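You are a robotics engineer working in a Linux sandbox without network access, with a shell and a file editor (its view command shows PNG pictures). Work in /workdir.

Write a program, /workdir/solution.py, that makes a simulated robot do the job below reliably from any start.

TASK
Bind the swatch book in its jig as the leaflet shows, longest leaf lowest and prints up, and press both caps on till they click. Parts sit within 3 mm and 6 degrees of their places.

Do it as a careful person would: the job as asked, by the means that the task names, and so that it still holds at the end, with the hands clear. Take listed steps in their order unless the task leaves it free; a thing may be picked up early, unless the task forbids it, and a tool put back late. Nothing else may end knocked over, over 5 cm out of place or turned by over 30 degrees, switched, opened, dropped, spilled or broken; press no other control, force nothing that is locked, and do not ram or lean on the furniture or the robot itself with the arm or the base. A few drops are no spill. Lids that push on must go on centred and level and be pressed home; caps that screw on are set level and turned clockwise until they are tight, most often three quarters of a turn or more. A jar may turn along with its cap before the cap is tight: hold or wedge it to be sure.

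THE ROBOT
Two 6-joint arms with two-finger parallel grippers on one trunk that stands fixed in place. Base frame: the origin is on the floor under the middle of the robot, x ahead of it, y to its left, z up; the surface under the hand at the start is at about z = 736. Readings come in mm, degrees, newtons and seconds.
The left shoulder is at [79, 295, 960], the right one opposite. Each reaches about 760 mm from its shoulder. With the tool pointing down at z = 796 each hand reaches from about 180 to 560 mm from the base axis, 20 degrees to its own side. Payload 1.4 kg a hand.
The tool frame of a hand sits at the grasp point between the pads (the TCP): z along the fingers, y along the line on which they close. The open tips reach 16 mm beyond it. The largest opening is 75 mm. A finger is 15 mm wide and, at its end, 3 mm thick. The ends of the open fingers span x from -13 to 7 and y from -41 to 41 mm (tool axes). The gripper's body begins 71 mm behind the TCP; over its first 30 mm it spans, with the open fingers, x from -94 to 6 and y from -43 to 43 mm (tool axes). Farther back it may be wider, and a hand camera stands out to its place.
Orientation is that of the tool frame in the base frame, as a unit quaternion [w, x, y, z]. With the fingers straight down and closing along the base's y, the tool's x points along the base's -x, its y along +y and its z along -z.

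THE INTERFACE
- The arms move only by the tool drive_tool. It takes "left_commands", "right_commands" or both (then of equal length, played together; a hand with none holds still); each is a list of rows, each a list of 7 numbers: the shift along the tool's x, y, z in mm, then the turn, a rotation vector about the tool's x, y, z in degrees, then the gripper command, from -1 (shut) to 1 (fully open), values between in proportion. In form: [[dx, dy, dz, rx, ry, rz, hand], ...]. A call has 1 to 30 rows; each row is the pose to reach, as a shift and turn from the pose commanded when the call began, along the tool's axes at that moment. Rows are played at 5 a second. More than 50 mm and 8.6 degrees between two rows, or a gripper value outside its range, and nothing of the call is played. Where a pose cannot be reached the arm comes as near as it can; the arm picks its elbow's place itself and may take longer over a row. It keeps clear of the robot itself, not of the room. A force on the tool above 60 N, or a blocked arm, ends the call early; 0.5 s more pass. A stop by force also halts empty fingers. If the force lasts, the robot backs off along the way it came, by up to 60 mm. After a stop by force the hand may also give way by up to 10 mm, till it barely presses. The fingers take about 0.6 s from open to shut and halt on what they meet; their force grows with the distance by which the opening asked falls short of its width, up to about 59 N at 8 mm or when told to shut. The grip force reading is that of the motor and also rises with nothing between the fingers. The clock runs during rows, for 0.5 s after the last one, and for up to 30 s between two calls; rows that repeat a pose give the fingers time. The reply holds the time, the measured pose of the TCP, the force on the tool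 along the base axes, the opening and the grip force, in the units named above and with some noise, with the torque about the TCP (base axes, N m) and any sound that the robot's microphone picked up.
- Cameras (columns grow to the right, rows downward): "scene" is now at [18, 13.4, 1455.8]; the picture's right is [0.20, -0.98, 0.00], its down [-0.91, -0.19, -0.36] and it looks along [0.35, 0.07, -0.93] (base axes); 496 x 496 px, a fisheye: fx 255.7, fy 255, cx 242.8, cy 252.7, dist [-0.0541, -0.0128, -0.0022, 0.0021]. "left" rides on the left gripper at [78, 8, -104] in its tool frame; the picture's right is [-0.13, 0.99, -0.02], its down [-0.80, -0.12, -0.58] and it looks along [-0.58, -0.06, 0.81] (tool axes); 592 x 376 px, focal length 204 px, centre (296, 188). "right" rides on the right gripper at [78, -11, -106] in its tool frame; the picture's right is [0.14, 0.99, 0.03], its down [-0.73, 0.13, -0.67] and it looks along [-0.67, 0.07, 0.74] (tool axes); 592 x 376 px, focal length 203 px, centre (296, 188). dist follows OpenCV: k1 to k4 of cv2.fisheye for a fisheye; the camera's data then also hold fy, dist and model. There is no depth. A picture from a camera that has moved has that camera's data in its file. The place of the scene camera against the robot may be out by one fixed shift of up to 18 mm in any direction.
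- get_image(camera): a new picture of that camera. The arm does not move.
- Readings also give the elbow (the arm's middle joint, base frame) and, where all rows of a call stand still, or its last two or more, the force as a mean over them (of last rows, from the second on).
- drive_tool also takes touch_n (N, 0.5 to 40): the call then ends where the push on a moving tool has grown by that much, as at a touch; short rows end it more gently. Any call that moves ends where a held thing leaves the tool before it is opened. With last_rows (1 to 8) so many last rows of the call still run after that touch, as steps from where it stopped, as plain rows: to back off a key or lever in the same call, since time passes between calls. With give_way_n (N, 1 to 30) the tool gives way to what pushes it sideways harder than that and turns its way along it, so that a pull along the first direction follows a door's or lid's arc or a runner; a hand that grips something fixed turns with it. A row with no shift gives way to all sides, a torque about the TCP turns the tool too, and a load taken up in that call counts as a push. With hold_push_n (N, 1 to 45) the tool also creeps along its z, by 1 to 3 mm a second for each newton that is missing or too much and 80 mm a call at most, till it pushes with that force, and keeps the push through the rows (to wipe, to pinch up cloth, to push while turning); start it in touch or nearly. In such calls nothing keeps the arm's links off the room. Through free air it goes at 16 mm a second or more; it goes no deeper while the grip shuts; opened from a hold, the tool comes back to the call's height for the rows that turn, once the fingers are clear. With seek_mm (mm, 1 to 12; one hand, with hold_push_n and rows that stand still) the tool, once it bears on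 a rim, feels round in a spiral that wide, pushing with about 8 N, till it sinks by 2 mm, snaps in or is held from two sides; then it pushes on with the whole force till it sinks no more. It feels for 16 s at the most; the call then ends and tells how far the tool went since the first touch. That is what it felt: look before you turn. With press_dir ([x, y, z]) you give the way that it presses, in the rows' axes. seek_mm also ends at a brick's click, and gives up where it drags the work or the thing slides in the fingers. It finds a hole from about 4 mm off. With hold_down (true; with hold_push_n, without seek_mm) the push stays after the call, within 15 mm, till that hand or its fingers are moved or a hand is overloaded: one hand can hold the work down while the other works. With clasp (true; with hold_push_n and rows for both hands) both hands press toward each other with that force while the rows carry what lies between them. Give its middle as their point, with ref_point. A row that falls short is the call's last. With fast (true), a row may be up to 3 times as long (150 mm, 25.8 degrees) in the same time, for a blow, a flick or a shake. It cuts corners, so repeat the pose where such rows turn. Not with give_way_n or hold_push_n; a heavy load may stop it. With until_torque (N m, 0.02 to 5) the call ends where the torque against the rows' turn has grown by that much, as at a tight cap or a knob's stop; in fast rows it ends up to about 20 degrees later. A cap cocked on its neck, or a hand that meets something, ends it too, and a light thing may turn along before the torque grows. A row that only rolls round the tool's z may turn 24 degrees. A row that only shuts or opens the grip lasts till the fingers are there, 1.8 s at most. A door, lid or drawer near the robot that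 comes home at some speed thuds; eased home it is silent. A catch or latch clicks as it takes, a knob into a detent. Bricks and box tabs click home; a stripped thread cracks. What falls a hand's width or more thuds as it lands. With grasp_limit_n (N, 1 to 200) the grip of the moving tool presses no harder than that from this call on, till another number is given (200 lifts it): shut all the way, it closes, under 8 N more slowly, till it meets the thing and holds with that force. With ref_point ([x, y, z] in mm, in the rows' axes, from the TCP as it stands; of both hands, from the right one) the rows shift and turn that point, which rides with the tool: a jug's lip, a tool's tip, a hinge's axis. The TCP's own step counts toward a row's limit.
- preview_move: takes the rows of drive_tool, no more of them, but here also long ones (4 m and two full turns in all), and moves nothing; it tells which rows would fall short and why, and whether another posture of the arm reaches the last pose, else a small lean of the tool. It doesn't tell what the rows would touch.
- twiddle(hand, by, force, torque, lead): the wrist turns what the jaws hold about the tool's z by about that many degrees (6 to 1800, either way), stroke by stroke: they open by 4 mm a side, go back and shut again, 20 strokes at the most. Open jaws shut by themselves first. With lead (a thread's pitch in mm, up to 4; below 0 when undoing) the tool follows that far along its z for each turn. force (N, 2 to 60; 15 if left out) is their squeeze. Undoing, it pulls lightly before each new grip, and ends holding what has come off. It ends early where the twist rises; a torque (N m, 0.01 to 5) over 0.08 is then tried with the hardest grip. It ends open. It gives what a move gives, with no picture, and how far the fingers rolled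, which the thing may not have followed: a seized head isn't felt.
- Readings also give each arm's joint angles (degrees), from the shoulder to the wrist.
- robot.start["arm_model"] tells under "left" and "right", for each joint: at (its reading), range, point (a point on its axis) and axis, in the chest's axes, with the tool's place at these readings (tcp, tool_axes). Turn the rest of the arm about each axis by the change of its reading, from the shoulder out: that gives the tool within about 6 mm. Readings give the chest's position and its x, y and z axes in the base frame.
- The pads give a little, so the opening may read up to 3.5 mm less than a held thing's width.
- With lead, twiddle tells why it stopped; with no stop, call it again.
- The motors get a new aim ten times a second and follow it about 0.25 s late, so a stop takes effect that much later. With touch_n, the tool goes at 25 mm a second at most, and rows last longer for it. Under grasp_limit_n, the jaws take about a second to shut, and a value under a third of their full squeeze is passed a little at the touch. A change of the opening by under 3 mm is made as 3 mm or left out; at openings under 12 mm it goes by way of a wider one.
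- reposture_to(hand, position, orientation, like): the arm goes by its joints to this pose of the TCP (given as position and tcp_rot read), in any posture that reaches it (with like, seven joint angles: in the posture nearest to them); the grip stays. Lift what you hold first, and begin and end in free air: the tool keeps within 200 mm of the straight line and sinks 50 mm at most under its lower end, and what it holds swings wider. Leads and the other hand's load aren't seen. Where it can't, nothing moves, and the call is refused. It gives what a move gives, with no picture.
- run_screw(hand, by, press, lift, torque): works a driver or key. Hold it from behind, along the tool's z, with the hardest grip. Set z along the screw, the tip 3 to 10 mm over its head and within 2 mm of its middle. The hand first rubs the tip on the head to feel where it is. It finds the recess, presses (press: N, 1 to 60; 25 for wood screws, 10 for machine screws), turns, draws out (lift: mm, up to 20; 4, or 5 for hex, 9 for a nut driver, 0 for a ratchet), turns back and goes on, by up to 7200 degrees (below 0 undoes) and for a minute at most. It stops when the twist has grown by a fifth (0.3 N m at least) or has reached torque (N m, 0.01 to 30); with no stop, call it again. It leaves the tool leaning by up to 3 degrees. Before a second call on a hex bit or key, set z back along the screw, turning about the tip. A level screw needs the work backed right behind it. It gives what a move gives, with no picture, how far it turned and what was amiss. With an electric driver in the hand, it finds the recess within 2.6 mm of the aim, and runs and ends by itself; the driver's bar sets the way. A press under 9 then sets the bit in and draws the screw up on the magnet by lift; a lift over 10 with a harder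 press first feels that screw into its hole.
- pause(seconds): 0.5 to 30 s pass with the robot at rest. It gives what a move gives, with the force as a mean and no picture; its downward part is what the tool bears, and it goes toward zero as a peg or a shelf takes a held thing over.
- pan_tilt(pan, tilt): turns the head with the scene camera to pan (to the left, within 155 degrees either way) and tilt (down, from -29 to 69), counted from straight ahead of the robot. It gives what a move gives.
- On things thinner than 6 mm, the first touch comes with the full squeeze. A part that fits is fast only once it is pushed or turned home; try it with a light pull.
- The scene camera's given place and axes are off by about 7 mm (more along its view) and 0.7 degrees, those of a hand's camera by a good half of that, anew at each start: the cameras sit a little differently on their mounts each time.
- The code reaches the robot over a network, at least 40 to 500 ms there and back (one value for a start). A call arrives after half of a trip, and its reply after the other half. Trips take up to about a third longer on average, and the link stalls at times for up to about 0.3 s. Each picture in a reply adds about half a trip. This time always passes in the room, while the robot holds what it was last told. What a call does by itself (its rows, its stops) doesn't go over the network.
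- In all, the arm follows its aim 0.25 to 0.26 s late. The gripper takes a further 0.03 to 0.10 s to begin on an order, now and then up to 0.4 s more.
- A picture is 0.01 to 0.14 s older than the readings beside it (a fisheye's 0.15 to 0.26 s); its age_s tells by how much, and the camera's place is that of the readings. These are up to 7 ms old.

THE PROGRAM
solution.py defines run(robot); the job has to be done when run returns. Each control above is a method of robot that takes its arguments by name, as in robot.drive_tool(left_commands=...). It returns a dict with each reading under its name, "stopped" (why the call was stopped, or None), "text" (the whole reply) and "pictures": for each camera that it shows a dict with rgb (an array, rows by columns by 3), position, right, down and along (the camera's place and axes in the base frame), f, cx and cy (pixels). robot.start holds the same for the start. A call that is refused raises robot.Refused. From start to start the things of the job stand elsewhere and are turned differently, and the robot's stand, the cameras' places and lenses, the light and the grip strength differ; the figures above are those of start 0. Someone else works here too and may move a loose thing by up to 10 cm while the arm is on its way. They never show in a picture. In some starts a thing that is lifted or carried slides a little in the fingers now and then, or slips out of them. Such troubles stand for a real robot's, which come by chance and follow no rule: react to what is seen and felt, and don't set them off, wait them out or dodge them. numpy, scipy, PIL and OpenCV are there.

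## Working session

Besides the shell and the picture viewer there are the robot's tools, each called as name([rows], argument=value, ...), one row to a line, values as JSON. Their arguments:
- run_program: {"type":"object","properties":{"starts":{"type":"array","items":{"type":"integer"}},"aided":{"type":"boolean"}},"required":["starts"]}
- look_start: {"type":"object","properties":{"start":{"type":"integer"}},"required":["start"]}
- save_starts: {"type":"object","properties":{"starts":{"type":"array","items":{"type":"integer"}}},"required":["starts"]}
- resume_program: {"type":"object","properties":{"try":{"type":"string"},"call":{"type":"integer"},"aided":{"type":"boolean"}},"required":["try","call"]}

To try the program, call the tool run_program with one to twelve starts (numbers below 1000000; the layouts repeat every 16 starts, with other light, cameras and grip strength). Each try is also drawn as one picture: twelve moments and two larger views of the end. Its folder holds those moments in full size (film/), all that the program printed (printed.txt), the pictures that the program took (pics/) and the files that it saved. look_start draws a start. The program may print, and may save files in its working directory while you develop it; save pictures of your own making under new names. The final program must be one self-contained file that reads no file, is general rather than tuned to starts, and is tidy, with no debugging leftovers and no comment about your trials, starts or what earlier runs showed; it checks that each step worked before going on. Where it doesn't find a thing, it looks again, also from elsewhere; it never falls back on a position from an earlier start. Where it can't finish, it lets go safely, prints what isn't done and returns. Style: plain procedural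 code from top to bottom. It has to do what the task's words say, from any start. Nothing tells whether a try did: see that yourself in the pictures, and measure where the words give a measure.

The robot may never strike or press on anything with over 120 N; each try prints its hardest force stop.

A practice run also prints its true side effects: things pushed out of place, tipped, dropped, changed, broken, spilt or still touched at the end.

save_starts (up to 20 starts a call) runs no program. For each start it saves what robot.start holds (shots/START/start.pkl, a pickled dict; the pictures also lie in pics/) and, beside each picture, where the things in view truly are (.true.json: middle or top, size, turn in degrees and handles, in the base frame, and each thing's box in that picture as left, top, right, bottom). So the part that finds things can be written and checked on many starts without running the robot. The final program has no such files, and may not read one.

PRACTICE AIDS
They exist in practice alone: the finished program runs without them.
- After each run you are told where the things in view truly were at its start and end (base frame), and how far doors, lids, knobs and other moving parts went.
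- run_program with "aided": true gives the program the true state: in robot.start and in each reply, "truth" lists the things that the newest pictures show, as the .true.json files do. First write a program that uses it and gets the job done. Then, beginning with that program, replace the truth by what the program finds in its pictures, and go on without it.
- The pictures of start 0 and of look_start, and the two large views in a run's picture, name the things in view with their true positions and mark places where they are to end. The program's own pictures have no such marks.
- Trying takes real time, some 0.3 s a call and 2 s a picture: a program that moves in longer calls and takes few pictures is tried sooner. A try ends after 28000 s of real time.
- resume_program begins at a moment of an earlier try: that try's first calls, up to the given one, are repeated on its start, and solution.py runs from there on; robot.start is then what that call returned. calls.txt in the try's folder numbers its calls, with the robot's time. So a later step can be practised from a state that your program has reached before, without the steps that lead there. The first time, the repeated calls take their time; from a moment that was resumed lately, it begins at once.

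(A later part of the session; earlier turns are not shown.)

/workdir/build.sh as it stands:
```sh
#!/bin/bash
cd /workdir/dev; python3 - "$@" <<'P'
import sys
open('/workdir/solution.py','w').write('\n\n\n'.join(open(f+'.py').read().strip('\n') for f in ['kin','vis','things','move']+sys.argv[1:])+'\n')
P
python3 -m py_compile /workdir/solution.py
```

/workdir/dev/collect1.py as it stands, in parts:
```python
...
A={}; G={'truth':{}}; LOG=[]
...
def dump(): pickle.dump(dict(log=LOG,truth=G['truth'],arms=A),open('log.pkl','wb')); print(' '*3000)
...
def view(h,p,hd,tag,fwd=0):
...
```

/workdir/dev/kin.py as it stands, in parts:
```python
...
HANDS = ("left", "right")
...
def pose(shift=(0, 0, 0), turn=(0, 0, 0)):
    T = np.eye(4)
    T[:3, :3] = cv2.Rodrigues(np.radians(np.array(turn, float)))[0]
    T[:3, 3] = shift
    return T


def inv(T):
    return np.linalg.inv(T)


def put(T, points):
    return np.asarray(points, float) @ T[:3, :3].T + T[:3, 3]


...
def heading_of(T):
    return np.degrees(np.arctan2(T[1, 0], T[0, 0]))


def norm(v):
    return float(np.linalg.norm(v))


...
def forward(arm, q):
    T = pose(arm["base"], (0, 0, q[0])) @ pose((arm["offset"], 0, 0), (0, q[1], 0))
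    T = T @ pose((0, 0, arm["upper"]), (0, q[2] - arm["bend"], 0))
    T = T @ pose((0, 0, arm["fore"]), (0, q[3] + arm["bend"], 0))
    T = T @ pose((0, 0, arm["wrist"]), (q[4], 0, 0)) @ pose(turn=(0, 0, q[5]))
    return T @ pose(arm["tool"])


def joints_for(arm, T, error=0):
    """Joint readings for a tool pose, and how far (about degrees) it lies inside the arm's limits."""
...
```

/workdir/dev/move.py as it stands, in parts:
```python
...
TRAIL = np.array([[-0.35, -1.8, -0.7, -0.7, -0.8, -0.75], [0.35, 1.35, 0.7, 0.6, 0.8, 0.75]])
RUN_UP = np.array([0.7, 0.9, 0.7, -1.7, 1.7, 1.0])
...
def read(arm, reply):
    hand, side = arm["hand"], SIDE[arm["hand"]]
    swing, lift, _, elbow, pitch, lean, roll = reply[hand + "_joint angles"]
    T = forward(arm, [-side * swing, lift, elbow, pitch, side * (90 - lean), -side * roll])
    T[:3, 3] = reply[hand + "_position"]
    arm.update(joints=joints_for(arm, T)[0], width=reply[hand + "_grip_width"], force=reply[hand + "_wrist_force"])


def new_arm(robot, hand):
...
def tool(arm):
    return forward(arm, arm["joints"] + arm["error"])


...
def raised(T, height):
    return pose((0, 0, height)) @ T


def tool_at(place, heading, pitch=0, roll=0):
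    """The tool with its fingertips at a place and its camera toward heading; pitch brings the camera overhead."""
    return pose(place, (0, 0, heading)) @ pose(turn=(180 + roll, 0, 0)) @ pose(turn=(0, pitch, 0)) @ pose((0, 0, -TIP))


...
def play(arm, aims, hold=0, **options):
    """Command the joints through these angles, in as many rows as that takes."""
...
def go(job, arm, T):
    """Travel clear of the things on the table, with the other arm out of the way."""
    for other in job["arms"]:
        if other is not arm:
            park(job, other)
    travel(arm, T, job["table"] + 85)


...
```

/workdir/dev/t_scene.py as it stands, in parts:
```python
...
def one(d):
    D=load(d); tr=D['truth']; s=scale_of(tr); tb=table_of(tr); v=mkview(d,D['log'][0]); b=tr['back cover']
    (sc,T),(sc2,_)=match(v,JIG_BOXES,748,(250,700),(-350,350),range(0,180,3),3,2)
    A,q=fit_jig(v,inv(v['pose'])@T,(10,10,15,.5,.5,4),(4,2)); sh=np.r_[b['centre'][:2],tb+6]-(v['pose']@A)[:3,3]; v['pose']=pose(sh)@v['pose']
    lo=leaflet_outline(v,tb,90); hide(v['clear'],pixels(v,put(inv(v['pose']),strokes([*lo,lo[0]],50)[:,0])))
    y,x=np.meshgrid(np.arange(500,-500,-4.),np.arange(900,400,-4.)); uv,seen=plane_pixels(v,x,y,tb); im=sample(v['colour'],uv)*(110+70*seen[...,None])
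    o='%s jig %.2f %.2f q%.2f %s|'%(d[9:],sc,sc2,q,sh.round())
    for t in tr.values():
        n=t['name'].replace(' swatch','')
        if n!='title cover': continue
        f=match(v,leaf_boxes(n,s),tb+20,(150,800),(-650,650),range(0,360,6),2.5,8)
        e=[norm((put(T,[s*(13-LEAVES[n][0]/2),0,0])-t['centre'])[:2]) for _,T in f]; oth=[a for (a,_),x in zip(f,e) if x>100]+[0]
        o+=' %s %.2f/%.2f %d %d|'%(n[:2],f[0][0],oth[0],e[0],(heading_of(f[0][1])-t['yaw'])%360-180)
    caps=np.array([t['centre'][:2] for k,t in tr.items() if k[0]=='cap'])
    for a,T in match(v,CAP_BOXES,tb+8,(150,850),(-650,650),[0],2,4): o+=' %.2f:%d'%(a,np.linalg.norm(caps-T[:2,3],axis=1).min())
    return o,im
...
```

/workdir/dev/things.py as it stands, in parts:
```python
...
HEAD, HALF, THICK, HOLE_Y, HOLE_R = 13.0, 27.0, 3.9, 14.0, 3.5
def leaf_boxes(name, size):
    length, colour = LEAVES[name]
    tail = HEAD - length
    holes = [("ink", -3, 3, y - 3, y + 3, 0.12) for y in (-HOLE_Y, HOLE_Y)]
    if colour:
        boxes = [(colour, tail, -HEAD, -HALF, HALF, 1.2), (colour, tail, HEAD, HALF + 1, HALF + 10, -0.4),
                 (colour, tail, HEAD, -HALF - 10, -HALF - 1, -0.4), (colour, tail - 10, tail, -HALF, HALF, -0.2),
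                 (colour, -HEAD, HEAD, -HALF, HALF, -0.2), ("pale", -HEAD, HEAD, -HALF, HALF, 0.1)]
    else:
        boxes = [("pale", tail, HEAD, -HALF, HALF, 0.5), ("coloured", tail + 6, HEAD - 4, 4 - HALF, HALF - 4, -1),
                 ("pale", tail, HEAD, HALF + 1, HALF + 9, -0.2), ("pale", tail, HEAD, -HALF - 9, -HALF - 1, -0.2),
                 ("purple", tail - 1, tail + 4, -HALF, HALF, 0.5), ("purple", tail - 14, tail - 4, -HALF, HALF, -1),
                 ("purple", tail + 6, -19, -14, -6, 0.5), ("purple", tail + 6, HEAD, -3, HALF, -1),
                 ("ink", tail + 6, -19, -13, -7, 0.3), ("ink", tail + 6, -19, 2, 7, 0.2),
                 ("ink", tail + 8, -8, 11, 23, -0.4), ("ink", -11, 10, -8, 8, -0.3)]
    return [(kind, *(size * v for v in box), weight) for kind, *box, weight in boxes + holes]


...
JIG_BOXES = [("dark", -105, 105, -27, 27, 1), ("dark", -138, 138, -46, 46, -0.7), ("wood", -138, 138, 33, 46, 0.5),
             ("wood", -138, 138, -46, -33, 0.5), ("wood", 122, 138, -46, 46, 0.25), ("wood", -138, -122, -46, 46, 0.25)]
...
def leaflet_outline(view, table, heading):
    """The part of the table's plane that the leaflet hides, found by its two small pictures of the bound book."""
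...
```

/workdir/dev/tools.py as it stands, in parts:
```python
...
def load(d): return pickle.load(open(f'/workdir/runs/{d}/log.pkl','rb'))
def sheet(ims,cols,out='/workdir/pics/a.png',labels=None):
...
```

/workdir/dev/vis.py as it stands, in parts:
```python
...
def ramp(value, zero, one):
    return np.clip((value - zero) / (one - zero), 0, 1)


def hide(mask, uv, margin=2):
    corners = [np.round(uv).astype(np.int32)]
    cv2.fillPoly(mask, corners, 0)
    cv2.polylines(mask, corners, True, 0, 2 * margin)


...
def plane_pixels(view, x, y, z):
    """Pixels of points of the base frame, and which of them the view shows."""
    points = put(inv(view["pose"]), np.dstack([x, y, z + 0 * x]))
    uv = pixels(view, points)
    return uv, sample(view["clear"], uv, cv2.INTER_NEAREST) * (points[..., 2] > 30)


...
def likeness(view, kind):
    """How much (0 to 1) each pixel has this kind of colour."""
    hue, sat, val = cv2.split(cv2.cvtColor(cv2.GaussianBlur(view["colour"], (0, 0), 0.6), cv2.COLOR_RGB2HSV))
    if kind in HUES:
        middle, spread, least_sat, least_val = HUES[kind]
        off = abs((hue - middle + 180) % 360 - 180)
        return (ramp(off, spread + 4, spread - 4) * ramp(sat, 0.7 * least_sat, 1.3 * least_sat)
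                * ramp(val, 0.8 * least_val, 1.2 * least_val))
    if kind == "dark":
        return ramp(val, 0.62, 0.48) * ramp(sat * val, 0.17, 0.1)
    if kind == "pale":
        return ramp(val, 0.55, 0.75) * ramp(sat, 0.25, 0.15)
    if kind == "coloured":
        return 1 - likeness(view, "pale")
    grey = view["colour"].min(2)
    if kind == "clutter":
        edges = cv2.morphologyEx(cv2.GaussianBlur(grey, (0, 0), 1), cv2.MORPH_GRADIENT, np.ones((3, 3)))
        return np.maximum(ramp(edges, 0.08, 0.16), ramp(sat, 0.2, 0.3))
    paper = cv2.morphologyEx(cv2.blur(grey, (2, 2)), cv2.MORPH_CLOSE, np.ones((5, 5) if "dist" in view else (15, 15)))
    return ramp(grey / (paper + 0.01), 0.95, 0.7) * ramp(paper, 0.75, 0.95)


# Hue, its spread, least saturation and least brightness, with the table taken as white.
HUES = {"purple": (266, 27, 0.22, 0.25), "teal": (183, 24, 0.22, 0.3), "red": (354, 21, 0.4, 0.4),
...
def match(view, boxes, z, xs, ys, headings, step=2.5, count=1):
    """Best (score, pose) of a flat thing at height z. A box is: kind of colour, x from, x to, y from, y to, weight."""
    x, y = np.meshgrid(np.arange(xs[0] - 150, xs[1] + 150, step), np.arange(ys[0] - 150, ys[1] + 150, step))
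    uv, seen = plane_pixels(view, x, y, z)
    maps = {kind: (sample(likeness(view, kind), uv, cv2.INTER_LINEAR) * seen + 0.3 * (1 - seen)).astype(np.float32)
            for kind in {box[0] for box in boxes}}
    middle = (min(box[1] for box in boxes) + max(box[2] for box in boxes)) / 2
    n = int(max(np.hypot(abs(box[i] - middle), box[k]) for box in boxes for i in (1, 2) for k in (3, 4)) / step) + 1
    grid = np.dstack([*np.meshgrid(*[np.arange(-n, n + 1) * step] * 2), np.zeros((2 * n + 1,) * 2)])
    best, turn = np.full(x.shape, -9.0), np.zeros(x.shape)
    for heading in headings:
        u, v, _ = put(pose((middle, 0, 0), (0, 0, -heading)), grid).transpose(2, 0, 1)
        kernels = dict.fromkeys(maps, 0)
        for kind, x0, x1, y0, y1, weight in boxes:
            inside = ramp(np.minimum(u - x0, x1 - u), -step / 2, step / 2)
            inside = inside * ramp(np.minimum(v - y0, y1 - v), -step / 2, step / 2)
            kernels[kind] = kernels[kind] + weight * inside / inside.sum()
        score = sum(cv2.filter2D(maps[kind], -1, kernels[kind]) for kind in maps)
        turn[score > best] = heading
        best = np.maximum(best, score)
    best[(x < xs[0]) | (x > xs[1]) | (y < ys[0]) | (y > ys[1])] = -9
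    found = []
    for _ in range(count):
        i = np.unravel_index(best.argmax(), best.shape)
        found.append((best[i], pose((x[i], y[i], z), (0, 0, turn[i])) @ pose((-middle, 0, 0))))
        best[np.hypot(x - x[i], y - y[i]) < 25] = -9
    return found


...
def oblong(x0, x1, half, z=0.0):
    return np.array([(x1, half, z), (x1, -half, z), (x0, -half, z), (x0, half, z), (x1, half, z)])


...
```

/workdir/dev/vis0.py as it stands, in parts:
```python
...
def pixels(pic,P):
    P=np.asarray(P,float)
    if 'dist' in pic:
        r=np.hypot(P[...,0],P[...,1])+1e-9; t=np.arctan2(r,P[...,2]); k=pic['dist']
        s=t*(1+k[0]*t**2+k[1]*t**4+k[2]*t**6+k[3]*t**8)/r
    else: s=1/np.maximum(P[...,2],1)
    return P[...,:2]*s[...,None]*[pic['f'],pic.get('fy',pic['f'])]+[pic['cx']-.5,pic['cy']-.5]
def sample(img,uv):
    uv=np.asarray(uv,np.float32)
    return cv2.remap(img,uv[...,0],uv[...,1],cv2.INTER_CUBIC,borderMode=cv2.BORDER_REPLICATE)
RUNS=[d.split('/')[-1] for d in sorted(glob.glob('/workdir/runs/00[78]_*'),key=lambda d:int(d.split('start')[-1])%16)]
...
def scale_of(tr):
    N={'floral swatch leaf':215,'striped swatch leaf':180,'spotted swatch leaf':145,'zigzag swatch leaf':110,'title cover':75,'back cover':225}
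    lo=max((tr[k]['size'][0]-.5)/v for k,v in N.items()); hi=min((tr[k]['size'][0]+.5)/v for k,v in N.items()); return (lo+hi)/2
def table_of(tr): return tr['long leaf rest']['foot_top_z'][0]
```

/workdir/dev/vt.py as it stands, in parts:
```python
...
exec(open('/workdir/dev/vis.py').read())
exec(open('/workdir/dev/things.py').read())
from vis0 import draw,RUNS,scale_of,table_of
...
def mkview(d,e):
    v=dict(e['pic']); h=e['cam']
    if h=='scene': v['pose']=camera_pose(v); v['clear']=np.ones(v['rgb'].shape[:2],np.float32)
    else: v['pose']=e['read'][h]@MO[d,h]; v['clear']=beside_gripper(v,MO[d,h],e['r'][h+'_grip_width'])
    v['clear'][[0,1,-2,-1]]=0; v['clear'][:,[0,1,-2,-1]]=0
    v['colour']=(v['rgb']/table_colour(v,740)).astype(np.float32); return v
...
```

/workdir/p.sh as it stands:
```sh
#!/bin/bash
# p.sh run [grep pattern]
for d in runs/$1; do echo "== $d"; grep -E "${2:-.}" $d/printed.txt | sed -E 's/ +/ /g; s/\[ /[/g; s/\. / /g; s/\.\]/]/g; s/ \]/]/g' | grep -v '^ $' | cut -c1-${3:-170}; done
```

View /workdir/pics/a.png

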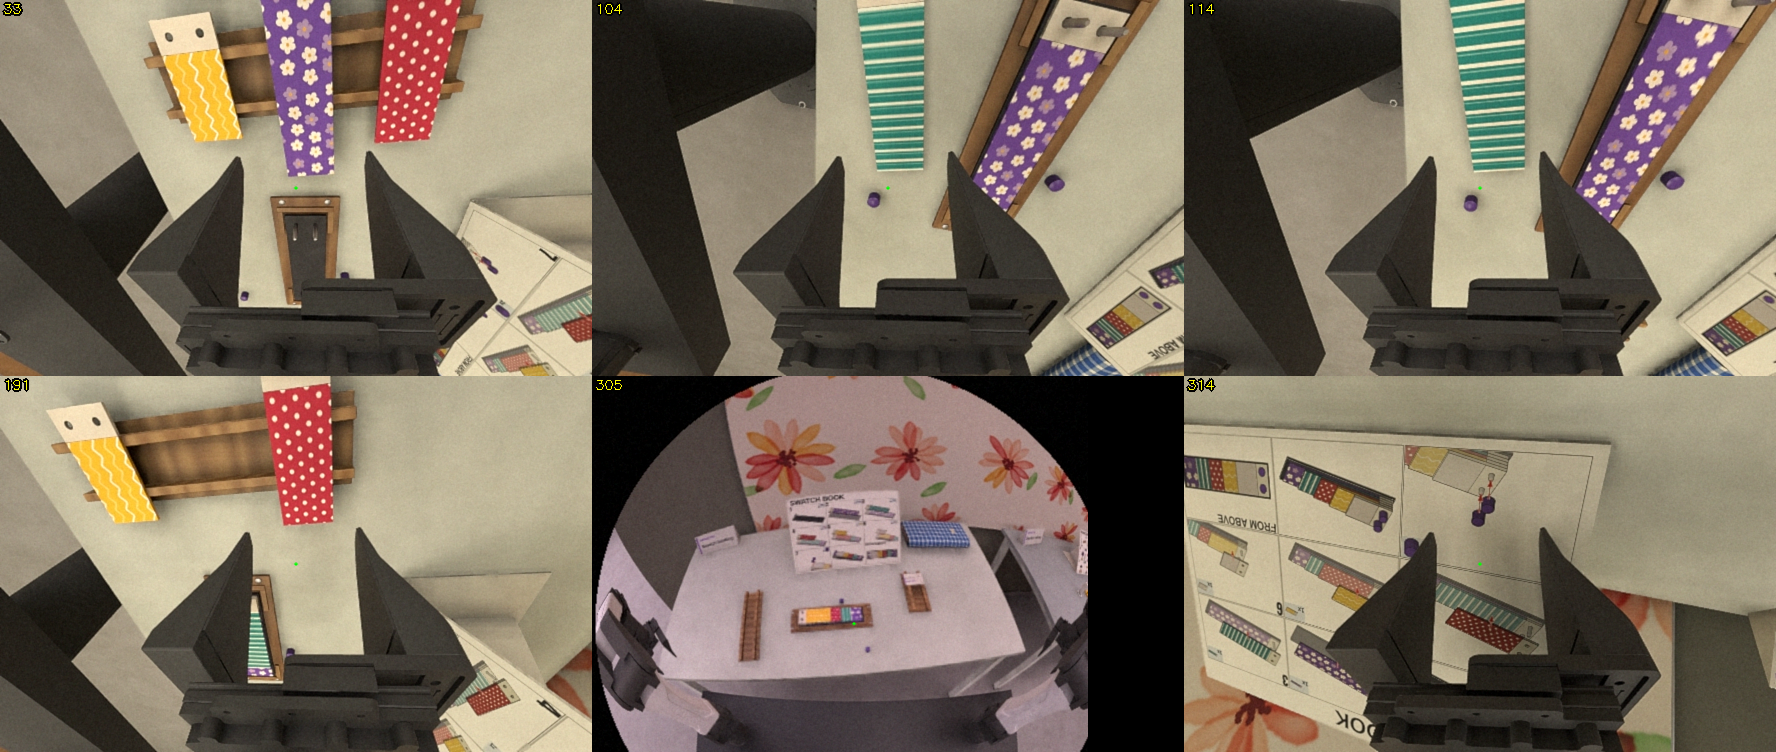

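```bash
cd /workdir/dev && cat t_scene.py | head -30; cat > t_title0.py <<'E'
from vt import *
S=[]
for d in RUNS:
    D=load(d); e=[e for e in D['log'] if e['cam']=='scene'][-1]; v=mkview(d,e); tb=table_of(D); b=D['truth']['back cover']
    T=match(v,JIG_BOXES,tb+8,(200,750),(-400,400),range(0,180,3),3)[0][1]
    o=leaflet_outline(v,tb,heading_of(T)); hide(v['clear'],pixels(v,put(inv(v['pose']),o)))
    for n in ('floral','striped','spotted','zigzag'):
        t=D['truth'][n+' swatch leaf']
        if n=='floral': hide(v['clear'],pixels(v,put(inv(v['pose'])@pose(t['centre'],(0,0,t['yaw'])),oblong(-130,130,45))))
    t=D['truth']['title cover']; S.append((d,v,tb,scale_of(D),pose(t['centre'],(0,0,t['yaw']+180))))
pickle.dump(S,open('scenes.pkl','wb'))
ims=[]
for d,v,tb,s,T in S:
    x,y=np.meshgrid(np.arange(-70,70,.8),np.arange(60,-60,-.8)); P=put(T,np.dstack([x,y,0*x])); uv,_=plane_pixels(v,P[...,0],P[...,1],T[2,3]); ims.append(sample(v['colour'],uv)*190)
sheet(ims,7,labels=[s[0][4:] for s in S])
E
grep -n "def scale_of" -A4 vis0.py; python3 t_title0.py
```

```text
from vt import *
from multiprocessing import Pool
cv2.setNumThreads(1)
def one(d):
    D=load(d); tr=D['truth']; s=scale_of(tr); tb=table_of(tr); v=mkview(d,D['log'][0]); b=tr['back cover']
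    (sc,T),(sc2,_)=match(v,JIG_BOXES,748,(250,700),(-350,350),range(0,180,3),3,2)
    A,q=fit_jig(v,inv(v['pose'])@T,(10,10,15,.5,.5,4),(4,2)); sh=np.r_[b['centre'][:2],tb+6]-(v['pose']@A)[:3,3]; v['pose']=pose(sh)@v['pose']
    lo=leaflet_outline(v,tb,90); hide(v['clear'],pixels(v,put(inv(v['pose']),strokes([*lo,lo[0]],50)[:,0])))
    y,x=np.meshgrid(np.arange(500,-500,-4.),np.arange(900,400,-4.)); uv,seen=plane_pixels(v,x,y,tb); im=sample(v['colour'],uv)*(110+70*seen[...,None])
    o='%s jig %.2f %.2f q%.2f %s|'%(d[9:],sc,sc2,q,sh.round())
    for t in tr.values():
        n=t['name'].replace(' swatch','')
        if n!='title cover': continue
        f=match(v,leaf_boxes(n,s),tb+20,(150,800),(-650,650),range(0,360,6),2.5,8)
        e=[norm((put(T,[s*(13-LEAVES[n][0]/2),0,0])-t['centre'])[:2]) for _,T in f]; oth=[a for (a,_),x in zip(f,e) if x>100]+[0]
        o+=' %s %.2f/%.2f %d %d|'%(n[:2],f[0][0],oth[0],e[0],(heading_of(f[0][1])-t['yaw'])%360-180)
    caps=np.array([t['centre'][:2] for k,t in tr.items() if k[0]=='cap'])
    for a,T in match(v,CAP_BOXES,tb+8,(150,850),(-650,650),[0],2,4): o+=' %.2f:%d'%(a,np.linalg.norm(caps-T[:2,3],axis=1).min())
    return o,im
with Pool(2) as p: R=p.map(one,RUNS)
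print('\n'.join(r[0] for r in R)); sheet([r[1] for r in R],4)
47:def scale_of(tr):
48-    N={'floral swatch leaf':215,'striped swatch leaf':180,'spotted swatch leaf':145,'zigzag swatch leaf':110,'title cover':75,'back cover':225}
49-    lo=max((tr[k]['size'][0]-.5)/v for k,v in N.items()); hi=min((tr[k]['size'][0]+.5)/v for k,v in N.items()); return (lo+hi)/2
50-def table_of(tr): return tr['long leaf rest']['foot_top_z'][0]Traceback (most recent call last):
  File "/workdir/dev/t_title0.py", line 4, in <module>
    D=load(d); e=[e for e in D['log'] if e['cam']=='scene'][-1]; v=mkview(d,e); tb=table_of(D); b=D['truth']['back cover']
                                                                                   ~~~~~~~~^^^
  File "/workdir/dev/vis0.py", line 50, in table_of
    def table_of(tr): return tr['long leaf rest']['foot_top_z'][0]
                             ~~^^^^^^^^^^^^^^^^^^
KeyError: 'long leaf rest'
```

```bash
cd /workdir/dev && sed -i "s/table_of(D)/table_of(D['truth'])/; s/scale_of(D)/scale_of(D['truth'])/; s/e\['cam'\]=='scene'\]\[-1\]/e['cam']=='scene'][0]/" t_title0.py && python3 t_title0.py
```

```text
(no output)
```

View /workdir/pics/a.png

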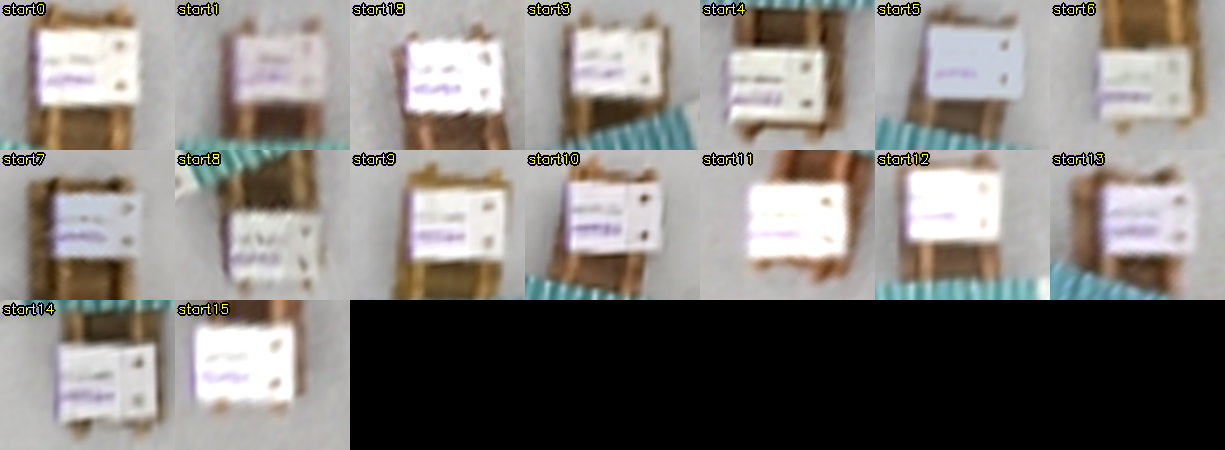

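```bash
cd /workdir/dev && python3 - <<'E'
s=open('vis.py').read()
a=s.index('    paper = cv2.morph'); b=s.index('# Hue, its')
s=s[:a]+'''    patch = np.ones((5, 5) if "dist" in view else (15, 15))
    if kind == "lilac":
        blue = cv2.GaussianBlur(view["colour"][..., 2] - view["colour"][..., 1], (0, 0), 0.7)
        return ramp(cv2.morphologyEx(np.maximum(blue, -0.03), cv2.MORPH_TOPHAT, patch), 0.025, 0.1)
    paper = cv2.morphologyEx(cv2.blur(grey, (2, 2)), cv2.MORPH_CLOSE, patch)
    return ramp(grey / (paper + 0.01), 0.95, 0.7) * ramp(paper, 0.65, 0.85)


'''+s[b:]
s=s.replace('''best[(x < xs[0]) | (x > xs[1]) | (y < ys[0]) | (y > ys[1])] = -9''','''best[(x < xs[0]) | (x > xs[1]) | (y < ys[0]) | (y > ys[1])] = -9
    best -= 1 - cv2.blur(seen.astype(np.float32), (n, n))''')
open('vis.py','w').write(s)
s=open('things.py').read()
a=s.index('        boxes = [("pale", tail, HEAD, -HALF'); b=s.index('    return [(kind')
s=s[:a]+'''        boxes = [("pale", tail, HEAD, -HALF, HALF, 0.4), ("coloured", tail + 6, HEAD - 4, 4 - HALF, HALF - 4, -1),
                 ("pale", tail, HEAD, HALF + 1, HALF + 9, -0.2), ("pale", tail, HEAD, -HALF - 9, -HALF - 1, -0.2),
                 ("lilac", tail - 1, tail + 4, -HALF, HALF, 0.5), ("lilac", tail - 14, tail - 4, -HALF, HALF, -0.5),
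                 ("lilac", tail + 6, -19, -14, -6, 0.6), ("lilac", tail + 6, HEAD, -3, HALF, -1),
                 ("ink", tail + 6, -19, -13, -7, 0.3), ("ink", tail + 6, -19, 2, 7, 0.2),
                 ("ink", tail + 8, -8, 11, 23, -0.4), ("ink", -11, 10, -8, 8, -0.3)]
'''+s[b:]
open('things.py','w').write(s)
E
cat > t_title.py <<'E'
from vt import *
from multiprocessing import Pool
cv2.setNumThreads(1)
def one(a):
    d,v,tb,s,L=a; n='title cover'
    f=match(v,leaf_boxes(n,s),tb+18,(170,780),(-580,580),range(0,360,6),2.5,8)
    P=[put(T,[s*(13-37.5),0,0]) for _,T in f]; e=[norm((p-L[:3,3])[:2]) for p in P]
    o=[(round(float(a),2),p[:2].round()) for (a,_),x,p in zip(f,e,P) if x>70][:1]
    return '%s %.2f e%d h%d %s'%(d[9:],f[0][0],e[0],(heading_of(f[0][1])-heading_of(L)+180)%360-180,o)
with Pool(2) as p: print('\n'.join(p.map(one,pickle.load(open('scenes.pkl','rb')))))
E
python3 t_title.py; cat t_leaf.py | head -30
```

```text
0 1.32 e10 h3 [(0.44, array([ 582., -235.]))]
1 0.50 e18 h0 [(0.4, array([538.,  23.]))]
18 1.15 e13 h-2 [(0.38, array([440.,  35.]))]
3 0.68 e12 h-5 [(0.42, array([ 496., -101.]))]
4 0.90 e17 h3 [(0.48, array([ 434., -454.]))]
5 0.50 e275 h72 [(0.5, array([ 644., -207.]))]
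6 0.79 e9 h4 [(0.42, array([384., -28.]))]
7 1.12 e12 h0 [(0.51, array([ 621., -282.]))]
8 0.66 e992 h-1 [(0.66, array([785., 585.]))]
9 1.22 e17 h1 [(0.4, array([ 349., -381.]))]
10 1.22 e7 h-2 [(0.44, array([ 513., -380.]))]
11 1.04 e3 h2 [(0.45, array([ 755., -229.]))]
12 0.91 e18 h-1 [(0.6, array([ 481., -107.]))]
13 0.82 e13 h3 [(0.46, array([ 506., -205.]))]
14 0.94 e15 h3 [(0.42, array([ 292., -153.]))]
15 0.92 e18 h0 [(0.53, array([ 594., -329.]))]
from vt import *
from multiprocessing import Pool
cv2.setNumThreads(1)
def one(d):
    D=load(d); tr=D['truth']; s=scale_of(tr); tb=table_of(tr); R=[]
    for e in D['log']:
        if e['tag'][:-3] not in tr: continue
        t=tr[e['tag'][:-3]]; name=t['name'].replace(' swatch',''); v=mkcal(d,e,D)
        T,q=spot_leaf(v,name,s,(*t['centre'][:2],tb+22),110)
        c=put(T,[s*(13-LEAVES[name][0]/2),0,-2])
        R.append(dict(d=d,e=e,v=v,T=T,q=q,s=s,name=name,err=np.r_[c-t['centre'],(heading_of(T)-t['yaw'])%360-180,np.degrees(np.arccos(T[2,2])),t['tilt']]))
    return R
with Pool(2) as p: R=sum(p.map(one,RUNS),[])
pickle.dump(R,open('/tmp/lv.pkl','wb'))
for n in LEAVES: print(n,np.percentile([r['q'] for r in R if r['name']==n],[0,10,50,100]))
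for a,b in zip(R[::2],R[1::2]):
    D=inv(a['T'])@b['T']
    if min(a['q'],b['q'])<.8 or norm(turn_of(D))>2.5 or norm(D[:3,3])>5: print(a['d'][9:],a['name'],np.round([a['q'],b['q']],2),b['err'],D[:3,3],turn_of(D))
print('tilt',np.percentile([r['err'][4] for r in R if r['err'][5]==0],[50,90,100]))
```

```bash
cd /workdir/dev && cat > t_hov.py <<'E'
from vt import *
import sys
for d in sys.argv[1:]:
    D=load(d); prev=None; A={a['hand']:a for a in D['job']['arms']}; print(A['left']['trail'])
    for e in D['log']:
        if 'book' in e and 'leaf' in e:
            b,s=e['book']; J=e['pose']@e['jig']@raised(b,34*s); L=e['pose']@e['leaf'][1]; a=A[e['hand']]
            if any('hover' in t for t in e.get('said',[])) and prev and prev[2]:
                tool_=e['pose']@inv(e['mount']); q=joints_for(a,prev[0]@pose((0,0,9.9))@inv(prev[1]),a['error'])[0]
                print(e['n'],'read',(inv(prev[0])@L)[:3,3].round(1)-[0,0,9.9],'jig',(inv(prev[0])@J)[:3,3].round(1),'dq',(e['joints']-q).round(1))
            prev=J,e['mount']@e['leaf'][1],any('hover' in t for t in e.get('said',[]))
E
python3 t_hov.py 014_start1 014_start10 | sed -E 's/ +/ /g' | head -50
```

```text
[[-0.35 -1.8 -0.7 -0.31 -0.8 -0.75]
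 [ 0.36 1.51 0.52 0.6 0.76 0.83]]
58 read [-0.8 -0.5 -1.2] jig [-0.1 0.3 -0. ] dq [-0.1 0. 0.2 -0.4 -0.2 -0. ]
61 read [-1.4 -1. 0.6] jig [-0.2 -0.5 0.2] dq [-0. -0.2 0.1 -0.3 0.2 0.3]
64 read [-0.2 0.6 -0.8] jig [0.4 0.6 0.1] dq [-0.2 0. 0.3 -0.2 -0.2 0.1]
154 read [ 0.9 -0.5 -2. ] jig [-0.4 0.6 0.1] dq [ 0.2 0.4 -0.2 0. 0.1 0.1]
157 read [-0. 1.3 -2.1] jig [ 0.1 -0. -0.2] dq [-0.1 0.2 0.1 -0.1 0. -0. ]
160 read [ 0.6 -0.6 1.8] jig [0.1 0. 0. ] dq [ 0. -0.3 0.1 0. -0.3 0.1]
163 read [-0.1 -2. 1.3] jig [-0.2 0.5 -0.1] dq [ 0.1 -0.4 0.2 -0.4 -0.1 0.3]
166 read [-2.3 -0.3 1.9] jig [-0.2 -0.6 0.4] dq [-0.3 -0.1 -0.2 0. -0.1 -0.3]
169 read [ 0.4 0.4 -1.7] jig [ 0. 0.3 -0.6] dq [-0. -0.3 1. -0.8 -0.1 0.2]
177 read [-0.3 -0.6 -0.3] jig [-0.4 -0.1 -0.2] dq [ 0. 0.2 -0.3 0.1 -0. -0.1]
216 read [-0.2 0.3 1.8] jig [0.6 0.1 0.1] dq [-0.1 -0.4 0.3 -0.1 -0.2 -0.2]
219 read [-0.2 0.7 -1.6] jig [-0.5 -0.1 -0.2] dq [-0.1 0.2 -0. -0. -0.1 -0.1]
222 read [ 0.6 0. -1.1] jig [0.3 0.2 0.1] dq [ 0.1 0.2 -0.2 0.1 0.2 0. ]
230 read [-0.5 -1.9 0. ] jig [ 0.2 0. -0. ] dq [ 0. -0.1 0.1 -0.3 0. 0.5]
233 read [ 0. 1. -0.7] jig [-0.2 -0. -0.1] dq [-0.1 0.2 -0.1 0.2 -0.1 -0.1]
236 read [-1.5 -0.8 0. ] jig [0.2 0.1 0.1] dq [-0.2 -0.2 0.3 -0.6 -0.2 -0.1]
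239 read [ 0.1 0.9 -1.3] jig [-0.3 0.1 -0.1] dq [-0. 0. 0.3 -0.3 -0. -0.2]
273 read [ 1.1 2. -0.1] jig [-0.5 -0.3 0.2] dq [-0.1 0.1 0. 0.4 -0.1 -0.2]
276 read [-2.3 -1.5 0.4] jig [ 0.1 0.2 -0.1] dq [-0.1 0.1 -0.5 -0.1 0. -0.1]
279 read [-1.4 -3.3 2.8] jig [ 0. -0.1 -0. ] dq [-0. -0.1 -0.5 -0.1 -0.3 -0. ]
282 read [-0.6 -1.5 0. ] jig [ 0.1 0.1 -0.1] dq [ 0.1 -0. -0. -0.3 0.1 0.1]
285 read [-0.1 1.2 -1. ] jig [-0.3 -0.2 0. ] dq [-0.2 0.3 -0. 0.1 -0.2 0. ]
288 read [-2. -1.1 1.1] jig [0.1 0.3 0.2] dq [-0.1 -0.4 0.2 -0.4 0.1 -0. ]
291 read [ 0.6 -1.5 -0.9] jig [ 0.1 0.1 -0.4] dq [ 0.2 0. 0.1 -0.4 0. 0.2]
294 read [-0.1 0.2 -1.6] jig [-0. -0.1 -0. ] dq [-0.1 0.3 0. -0.1 -0.2 -0.1]
[[-0.35 -1.8 -0.7 -0.47 -0.8 -0.75]
 [ 0.36 1.51 0.58 0.6 0.74 0.87]]
57 read [ 1.8 0.8 -3.4] jig [0.2 0.1 0. ] dq [ 0.1 0.6 -0.1 0.1 -0.1 0. ]
60 read [0.1 0.1 1.6] jig [-0.2 0.1 -0. ] dq [-0. 0.1 -0.5 0.5 -0.1 -0.2]
148 read [ 0.1 0.3 -0.6] jig [-0.1 -0.3 -0.2] dq [-0. 0.1 -0.1 0.1 -0.1 0.1]
151 read [-2.6 -2.2 2.2] jig [ 0.3 0.2 -0.3] dq [-0. 0.1 -1. 0.3 0. -0.1]
154 read [ 0.8 0.6 -0.7] jig [-0.2 -0.3 -0.6] dq [ 0. 0.3 -0.2 0.3 0.1 0. ]
157 read [-0.6 -0.7 -1. ] jig [-0.4 -0.3 0.6] dq [-0.1 0.1 0.1 -0.4 -0.4 -0.3]
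201 read [1. 0. 0.2] jig [-0. -0.1 0.4] dq [ 0.1 0.1 -0.1 0.1 -0.1 -0.2]
204 read [ 1.2 1.5 -0.2] jig [ 0.2 0.1 -0.1] dq [-0. 0.3 -0.3 0.6 -0.1 -0.2]
207 read [ 0.8 -2. -0.6] jig [ 0.1 -0.1 0.2] dq [ 0.2 0. 0. -0.3 -0.1 0.2]
210 read [ 1.4 2.1 -1.6] jig [-0.1 0. -0.2] dq [-0.1 -0. 0.6 -0.2 -0. -0. ]
213 read [ 0.8 -1. -0.6] jig [-0.1 0.1 -0.2] dq [ 0.1 0.5 -0.7 0.4 -0.1 -0. ]
216 read [-0.5 -0.3 -1. ] jig [0.2 0.5 0.1] dq [-0. 0.1 -0. -0.2 -0.1 -0.1]
219 read [-0.7 1.3 1.1] jig [-0.1 -0.7 0.3] dq [-0.2 -0. -0.2 0.3 0. -0.3]
222 read [-0.8 0.1 0.8] jig [ 0.3 0.3 -0.4] dq [-0.2 0.2 -0.4 0.3 -0.3 -0.3]
225 read [ 3.7 0.9 -1. ] jig [-0.3 0. 0. ] dq [0.3 0.2 0.1 0.4 0. 0.1]
228 read [-1.8 -2.7 4.3] jig [ 0.2 -0.2 0.1] dq [-0. -0.3 -0.6 0.2 -0.2 -0. ]
231 read [ 2.7 0.7 -2.1] jig [-0.1 0.1 -0.3] dq [ 0.1 0.3 0.3 -0.1 -0.3 -0.1]
234 read [ 0.8 -1.4 1.4] jig [-0.2 -0.2 0.3] dq [ 0.2 0. -0.3 0.2 -0.1 -0. ]
237 read [-1. -0.5 -0.1] jig [ 0.2 0.3 -0.1] dq [-0.1 0. -0.1 -0.1 -0. -0.1]
295 read [-1.8 -1.4 0.4] jig [0.1 0. 0.1] dq [-0. -0. -0.2 -0.3 -0. -0.2]
298 read [ 1.8 -1.1 0.5] jig [ 0.2 0. -0.4] dq [ 0.2 -0.2 0.3 -0.2 -0.1 0.1]
```

```bash
cd /workdir/dev && cat > exp4.py <<'E'
def run(robot):
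    job = {"robot": robot, "arms": [new_arm(robot, hand) for hand in HANDS], "table": 740.0, "head_error": np.eye(4), "leaflet": None}
    JOB[:]=[job]; arm=job['arms'][0]; rng=np.random.default_rng(0); R=[]; job['R']=R
    T=tool_at((450,130,830),95,10); go(job,arm,T); q0=joints_for(arm,T)[0]; sg=np.sign(RUN_UP); tr=TRAIL[(sg>0).astype(int),range(6)]; bk=TRAIL[(sg<0).astype(int),range(6)]
    for up,rows,pre in ((1,1,1),(1,2,1),(1,3,1),(2,1,1),(2,2,1),(2,4,1),(1,1,0),(1,3,0),(.6,1,1)):
        E=[];P=[]
        for k in range(12):
            q=q0+rng.normal(0,.2,6); a=q-up*RUN_UP
            aims=[a+bk]*3+[a+.8*tr]*pre; aims+=list(np.linspace(aims[-1],q+tr,rows+1)[1:])
            play(arm,aims,3); E.append(arm['joints']-q); P.append((tool(arm)-forward(arm,q))[:3,3])
        R.append((up,rows,pre,E)); print(up,rows,pre,np.mean(E,0),np.std(E,0),np.std(P,0))
E
cd .. && ./build.sh exp4 dbg
```

```text
(no output)
```

run_program(starts=[1,10], aided=true)

```text
start 1: the program ran to its end; ended at 291 s after 110 calls; force stops 0; side effects: none; picture: runs/015_start1/film.png
truly, at the start (base frame, mm): floral swatch leaf middle [445.0, 367.0, 772.0], turned -82.0 degrees; striped swatch leaf middle [531.0, -214.0, 771.0], turned 94.0 degrees; spotted swatch leaf middle [536.0, 379.0, 772.0], turned -82.0 degrees; zigzag swatch leaf middle [354.0, 354.0, 772.0], turned -82.0 degrees; title cover middle [616.0, -205.0, 771.0], turned 96.0 degrees; post cap middle [529.0, 51.0, 755.0], turned 79.0 degrees; post cap middle [348.0, -33.0, 755.0], turned -95.0 degrees; long leaf rest middle [445.0, 367.0, 759.0], turned -82.0 degrees; short leaf rest middle [574.0, -211.0, 759.0], turned -86.0 degrees
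truly, at the end (base frame, mm): floral swatch leaf middle [445.0, 367.0, 772.0], turned -82.0 degrees; striped swatch leaf middle [531.0, -214.0, 771.0], turned 94.0 degrees; spotted swatch leaf middle [536.0, 379.0, 772.0], turned -82.0 degrees; zigzag swatch leaf middle [354.0, 354.0, 772.0], turned -82.0 degrees; title cover middle [616.0, -205.0, 771.0], turned 96.0 degrees; post cap middle [529.0, 51.0, 755.0], turned 79.0 degrees; post cap middle [348.0, -33.0, 755.0], turned -95.0 degrees; back cover middle [465.0, 84.0, 770.0], turned -85.0 degrees; long leaf rest middle [445.0, 367.0, 759.0], turned -82.0 degrees; leaflet middle [778.0, 40.0, 876.0], turned -82.0 degrees; short leaf rest middle [574.0, -211.0, 759.0], turned -86.0 degrees

start 10: the program ran to its end; ended at 291 s after 110 calls; force stops 0; side effects: none; picture: runs/015_start10/film.png
truly, at the start (base frame, mm): floral swatch leaf middle [404.0, 260.0, 763.0], turned -105.0 degrees; striped swatch leaf middle [267.0, -261.0, 760.0], turned 75.0 degrees; spotted swatch leaf middle [489.0, 237.0, 763.0], turned -105.0 degrees; zigzag swatch leaf middle [315.0, 298.0, 763.0], turned -115.0 degrees; title cover middle [357.0, -260.0, 760.0], turned 86.0 degrees; post cap middle [446.0, -360.0, 747.0], turned -155.0 degrees; post cap middle [528.0, -385.0, 747.0], turned 172.0 degrees; back cover middle [386.0, -25.0, 763.0], turned -96.0 degrees; long leaf rest middle [404.0, 260.0, 750.0], turned -105.0 degrees; short leaf rest middle [312.0, -248.0, 749.0], turned -106.0 degrees; leaflet middle [683.0, 14.0, 878.0], turned -104.0 degrees
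truly, at the end (base frame, mm): floral swatch leaf middle [404.0, 260.0, 763.0], turned -105.0 degrees; striped swatch leaf middle [267.0, -261.0, 760.0], turned 75.0 degrees; spotted swatch leaf middle [489.0, 237.0, 763.0], turned -105.0 degrees; zigzag swatch leaf middle [315.0, 298.0, 763.0], turned -115.0 degrees; title cover middle [357.0, -260.0, 760.0], turned 86.0 degrees; post cap middle [446.0, -360.0, 747.0], turned -155.0 degrees; post cap middle [528.0, -385.0, 747.0], turned 172.0 degrees; long leaf rest middle [404.0, 260.0, 750.0], turned -105.0 degrees; back cover middle [386.0, -25.0, 763.0], turned -96.0 degrees; leaflet middle [683.0, 14.0, 878.0], turned -104.0 degrees; short leaf rest middle [312.0, -248.0, 749.0], turned -106.0 degrees
```

```bash
cd /workdir && ./p.sh '015_*'
```

```text
== runs/015_start1
1 1 1 [-0.05 -0.04 0.1 -0.13 0.19 0.01] [0.13 0.26 0.34 0.27 0.13 0.11] [1.17 0.97 1.04]
1 2 1 [-0.03 -0.15 0.04 -0.01 0.13 0.02] [0.12 0.22 0.43 0.31 0.13 0.13] [0.63 1.06 0.97]
1 3 1 [-0.09 -0.07 0.17 -0.08 0.07 -0.03] [0.05 0.22 0.35 0.29 0.09 0.12] [0.57 0.57 1.13]
2 1 1 [0.1 -0.1 0.32 -0.22 0.12 0] [0.16 0.37 0.57 0.41 0.09 0.1] [0.92 1.03 0.8]
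2 2 1 [0.04 0.09 0.01 -0.2 0.12 0.08] [0.07 0.24 0.43 0.31 0.1 0.1] [0.62 0.74 1]
2 4 1 [-0.03 -0.06 -0.06 -0 0.14 0.12] [0.07 0.19 0.37 0.28 0.13 0.1] [1.05 0.71 0.97]
1 1 0 [-0.01 -0.16 0.15 -0.03 0.12 0.11] [0.07 0.24 0.46 0.31 0.14 0.08] [1.29 1.03 2.15]
1 3 0 [-0.06 -0.13 0.05 -0.12 0.12 -0.01] [0.08 0.2 0.24 0.25 0.14 0.15] [0.81 0.72 0.91]
0.6 1 1 [0.01 -0.1 0.13 -0.02 0.11 0.04] [0.1 0.14 0.45 0.36 0.11 0.14] [1.25 0.68 1.85]
== runs/015_start10
1 1 1 [-0.18 0.02 -0.22 0.02 -0.02 0.08] [0.21 0.28 0.38 0.25 0.12 0.22] [1.19 1.44 1.76]
1 2 1 [-0.17 -0.01 -0.1 -0.02 -0.12 0.18] [0.13 0.26 0.48 0.27 0.1 0.16] [1.34 1.05 1.7]
1 3 1 [-0.16 0.06 -0.12 -0.13 -0.12 0.13] [0.08 0.22 0.27 0.27 0.08 0.15] [0.76 0.63 1.01]
2 1 1 [0.01 0.11 0.09 -0.09 -0.08 0.19] [0.18 0.52 0.86 0.4 0.15 0.16] [1.88 1.3 1.34]
2 2 1 [-0.06 0.13 -0.32 0.08 -0.02 0.19] [0.13 0.23 0.32 0.29 0.13 0.19] [0.83 0.82 1.3]
2 4 1 [-0.09 -0.03 -0.07 -0.06 -0.04 0.26] [0.11 0.2 0.43 0.26 0.08 0.14] [1.08 0.79 1.01]
1 1 0 [-0.03 -0.26 0.59 -0.39 -0.02 0.25] [0.1 0.28 0.66 0.44 0.1 0.11] [2.17 1.42 2.67]
1 3 0 [-0.05 -0.13 0.09 -0.26 -0.07 0.16] [0.11 0.19 0.51 0.41 0.15 0.14] [1.19 0.81 1.34]
0.6 1 1 [-0.07 0.01 0.13 -0.18 -0.06 0.2] [0.16 0.24 0.37 0.2 0.1 0.14] [0.95 1.41 1.3]
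```

```bash
cd /workdir/dev && cat > exp4.py <<'E'
def run(robot):
    job = {"robot": robot, "arms": [new_arm(robot, hand) for hand in HANDS], "table": 740.0, "head_error": np.eye(4), "leaflet": None}
    JOB[:]=[job]; arm=job['arms'][0]; rng=np.random.default_rng(0); R=[]; job['R']=R
    T=tool_at((450,130,830),95,10); go(job,arm,T); mid=TRAIL.mean(0); half=(TRAIL[1]-TRAIL[0])/2
    for js in([1,0],[2,4],[3,5]):
        e=np.zeros(6); e[js]=1; o=[]
        for k in np.arange(.9,2.5,.1):
            for sg in(1,-1):
                q=arm['joints']; play(arm,[q+mid,q+mid+sg*e*half*k,q+mid],0); o.append((arm['joints']-q)*sg)
        o=np.array(o); R.append(o)
        for j in js:
            for i in (0,1): print('j',j+1,*np.round(o[i::2,j]*100).astype(int))
        print('others',abs(o).max(0))
E
cd .. && ./build.sh exp4 dbg
```

```text
(no output)
```

run_program(starts=[1,10], aided=true)

```text
start 1: the program ran to its end; ended at 137 s after 98 calls; force stops 0; side effects: none; picture: runs/016_start1/film.png
truly, at the start (base frame, mm): floral swatch leaf middle [445.0, 367.0, 772.0], turned -82.0 degrees; striped swatch leaf middle [531.0, -214.0, 771.0], turned 94.0 degrees; spotted swatch leaf middle [536.0, 379.0, 772.0], turned -82.0 degrees; zigzag swatch leaf middle [354.0, 354.0, 772.0], turned -82.0 degrees; title cover middle [616.0, -205.0, 771.0], turned 96.0 degrees; post cap middle [529.0, 51.0, 755.0], turned 79.0 degrees; post cap middle [348.0, -33.0, 755.0], turned -95.0 degrees; long leaf rest middle [445.0, 367.0, 759.0], turned -82.0 degrees; short leaf rest middle [574.0, -211.0, 759.0], turned -86.0 degrees
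truly, at the end (base frame, mm): floral swatch leaf middle [445.0, 367.0, 772.0], turned -82.0 degrees; striped swatch leaf middle [531.0, -214.0, 771.0], turned 94.0 degrees; spotted swatch leaf middle [536.0, 379.0, 772.0], turned -82.0 degrees; zigzag swatch leaf middle [354.0, 354.0, 772.0], turned -82.0 degrees; title cover middle [616.0, -205.0, 771.0], turned 96.0 degrees; post cap middle [529.0, 51.0, 755.0], turned 79.0 degrees; post cap middle [348.0, -33.0, 755.0], turned -95.0 degrees; back cover middle [465.0, 84.0, 770.0], turned -85.0 degrees; long leaf rest middle [445.0, 367.0, 759.0], turned -82.0 degrees; leaflet middle [778.0, 40.0, 876.0], turned -82.0 degrees; short leaf rest middle [574.0, -211.0, 759.0], turned -86.0 degrees

start 10: the program ran to its end; ended at 135 s after 98 calls; force stops 0; side effects: none; picture: runs/016_start10/film.png
truly, at the start (base frame, mm): floral swatch leaf middle [404.0, 260.0, 763.0], turned -105.0 degrees; striped swatch leaf middle [267.0, -261.0, 760.0], turned 75.0 degrees; spotted swatch leaf middle [489.0, 237.0, 763.0], turned -105.0 degrees; zigzag swatch leaf middle [315.0, 298.0, 763.0], turned -115.0 degrees; title cover middle [357.0, -260.0, 760.0], turned 86.0 degrees; post cap middle [446.0, -360.0, 747.0], turned -155.0 degrees; post cap middle [528.0, -385.0, 747.0], turned 172.0 degrees; back cover middle [386.0, -25.0, 763.0], turned -96.0 degrees; long leaf rest middle [404.0, 260.0, 750.0], turned -105.0 degrees; short leaf rest middle [312.0, -248.0, 749.0], turned -106.0 degrees; leaflet middle [683.0, 14.0, 878.0], turned -104.0 degrees
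truly, at the end (base frame, mm): floral swatch leaf middle [404.0, 260.0, 763.0], turned -105.0 degrees; striped swatch leaf middle [267.0, -261.0, 760.0], turned 75.0 degrees; spotted swatch leaf middle [489.0, 237.0, 763.0], turned -105.0 degrees; zigzag swatch leaf middle [315.0, 298.0, 763.0], turned -115.0 degrees; title cover middle [357.0, -260.0, 760.0], turned 86.0 degrees; post cap middle [446.0, -360.0, 747.0], turned -155.0 degrees; post cap middle [528.0, -385.0, 747.0], turned 172.0 degrees; long leaf rest middle [404.0, 260.0, 750.0], turned -105.0 degrees; back cover middle [386.0, -25.0, 763.0], turned -96.0 degrees; leaflet middle [683.0, 14.0, 878.0], turned -104.0 degrees; short leaf rest middle [312.0, -248.0, 749.0], turned -106.0 degrees
```

```bash
cd /workdir && ./p.sh '016_*'
```

```text
== runs/016_start1
j 2 -9 -2 15 1 7 0 29 -7 7 6 11 16 5 14 51 34
j 2 7 1 12 0 8 16 12 -1 15 7 -1 11 68 23 49 51
j 1 10 4 -1 2 -1 1 -3 4 -4 3 4 -2 -5 13 3 -2
j 1 -4 -2 4 1 -2 -1 -12 7 -1 4 -6 -1 12 2 3 0
others [0.13 0.68 0.42 0.34 0.1 0.1]
j 3 12 -2 1 15 5 -1 -10 32 14 18 26 28 -4 -3 -21 16
j 3 3 9 15 -7 7 -8 -14 -6 27 9 -19 -14 -5 -12 21 38
j 5 0 0 0 0 0 0 -1 10 20 20 21 20 31 30 30 30
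j 5 0 1 0 0 0 0 -1 0 9 1 10 10 20 20 29 20
others [0.11 0.17 0.38 0.28 0.31 0.08]
j 4 14 18 -18 -1 17 1 -3 -6 40 3 21 10 31 30 11 18
j 4 17 4 0 0 16 -1 -4 -5 2 20 13 -6 5 28 10 0
j 6 4 2 3 0 -1 -2 8 10 15 7 10 27 12 24 30 32
j 6 0 5 -1 -1 5 0 11 8 1 10 18 14 30 16 25 16
others [0.08 0.13 0.3 0.4 0.01 0.32]
== runs/016_start10
j 2 7 6 -8 -11 -1 1 48 -8 4 15 8 5 29 75 44 45
j 2 16 4 -9 -10 6 3 10 -13 -3 3 7 27 1 19 44 65
j 1 4 7 -1 6 -2 -3 4 7 4 -13 -1 0 -9 7 -7 13
j 1 1 -1 5 -3 7 -1 6 -11 -4 14 0 -2 -3 4 6 -3
others [0.14 0.75 0.54 0.47 0.01 0.14]
j 3 -21 14 15 12 -12 20 -12 -10 -15 9 15 24 14 8 1 25
j 3 -2 18 6 6 15 -8 -16 -7 15 28 12 25 -4 13 1 49
j 5 0 0 0 0 0 0 0 0 10 10 10 10 11 20 30 20
j 5 0 0 0 1 0 1 0 0 0 0 1 0 1 10 10 21
others [0.1 0.2 0.49 0.2 0.3 0.1]
j 4 11 17 3 22 10 -1 -4 15 1 42 -8 -21 18 32 -6 19
j 4 16 22 3 3 30 -6 -2 -18 -1 5 15 -2 47 28 12 -11
j 6 -8 3 3 -5 11 22 19 16 3 21 20 21 34 30 39 45
j 6 -1 1 -3 -2 2 3 3 0 -5 -1 1 24 14 12 25 14
others [0.1 0.19 0.3 0.47 0.01 0.45]
```

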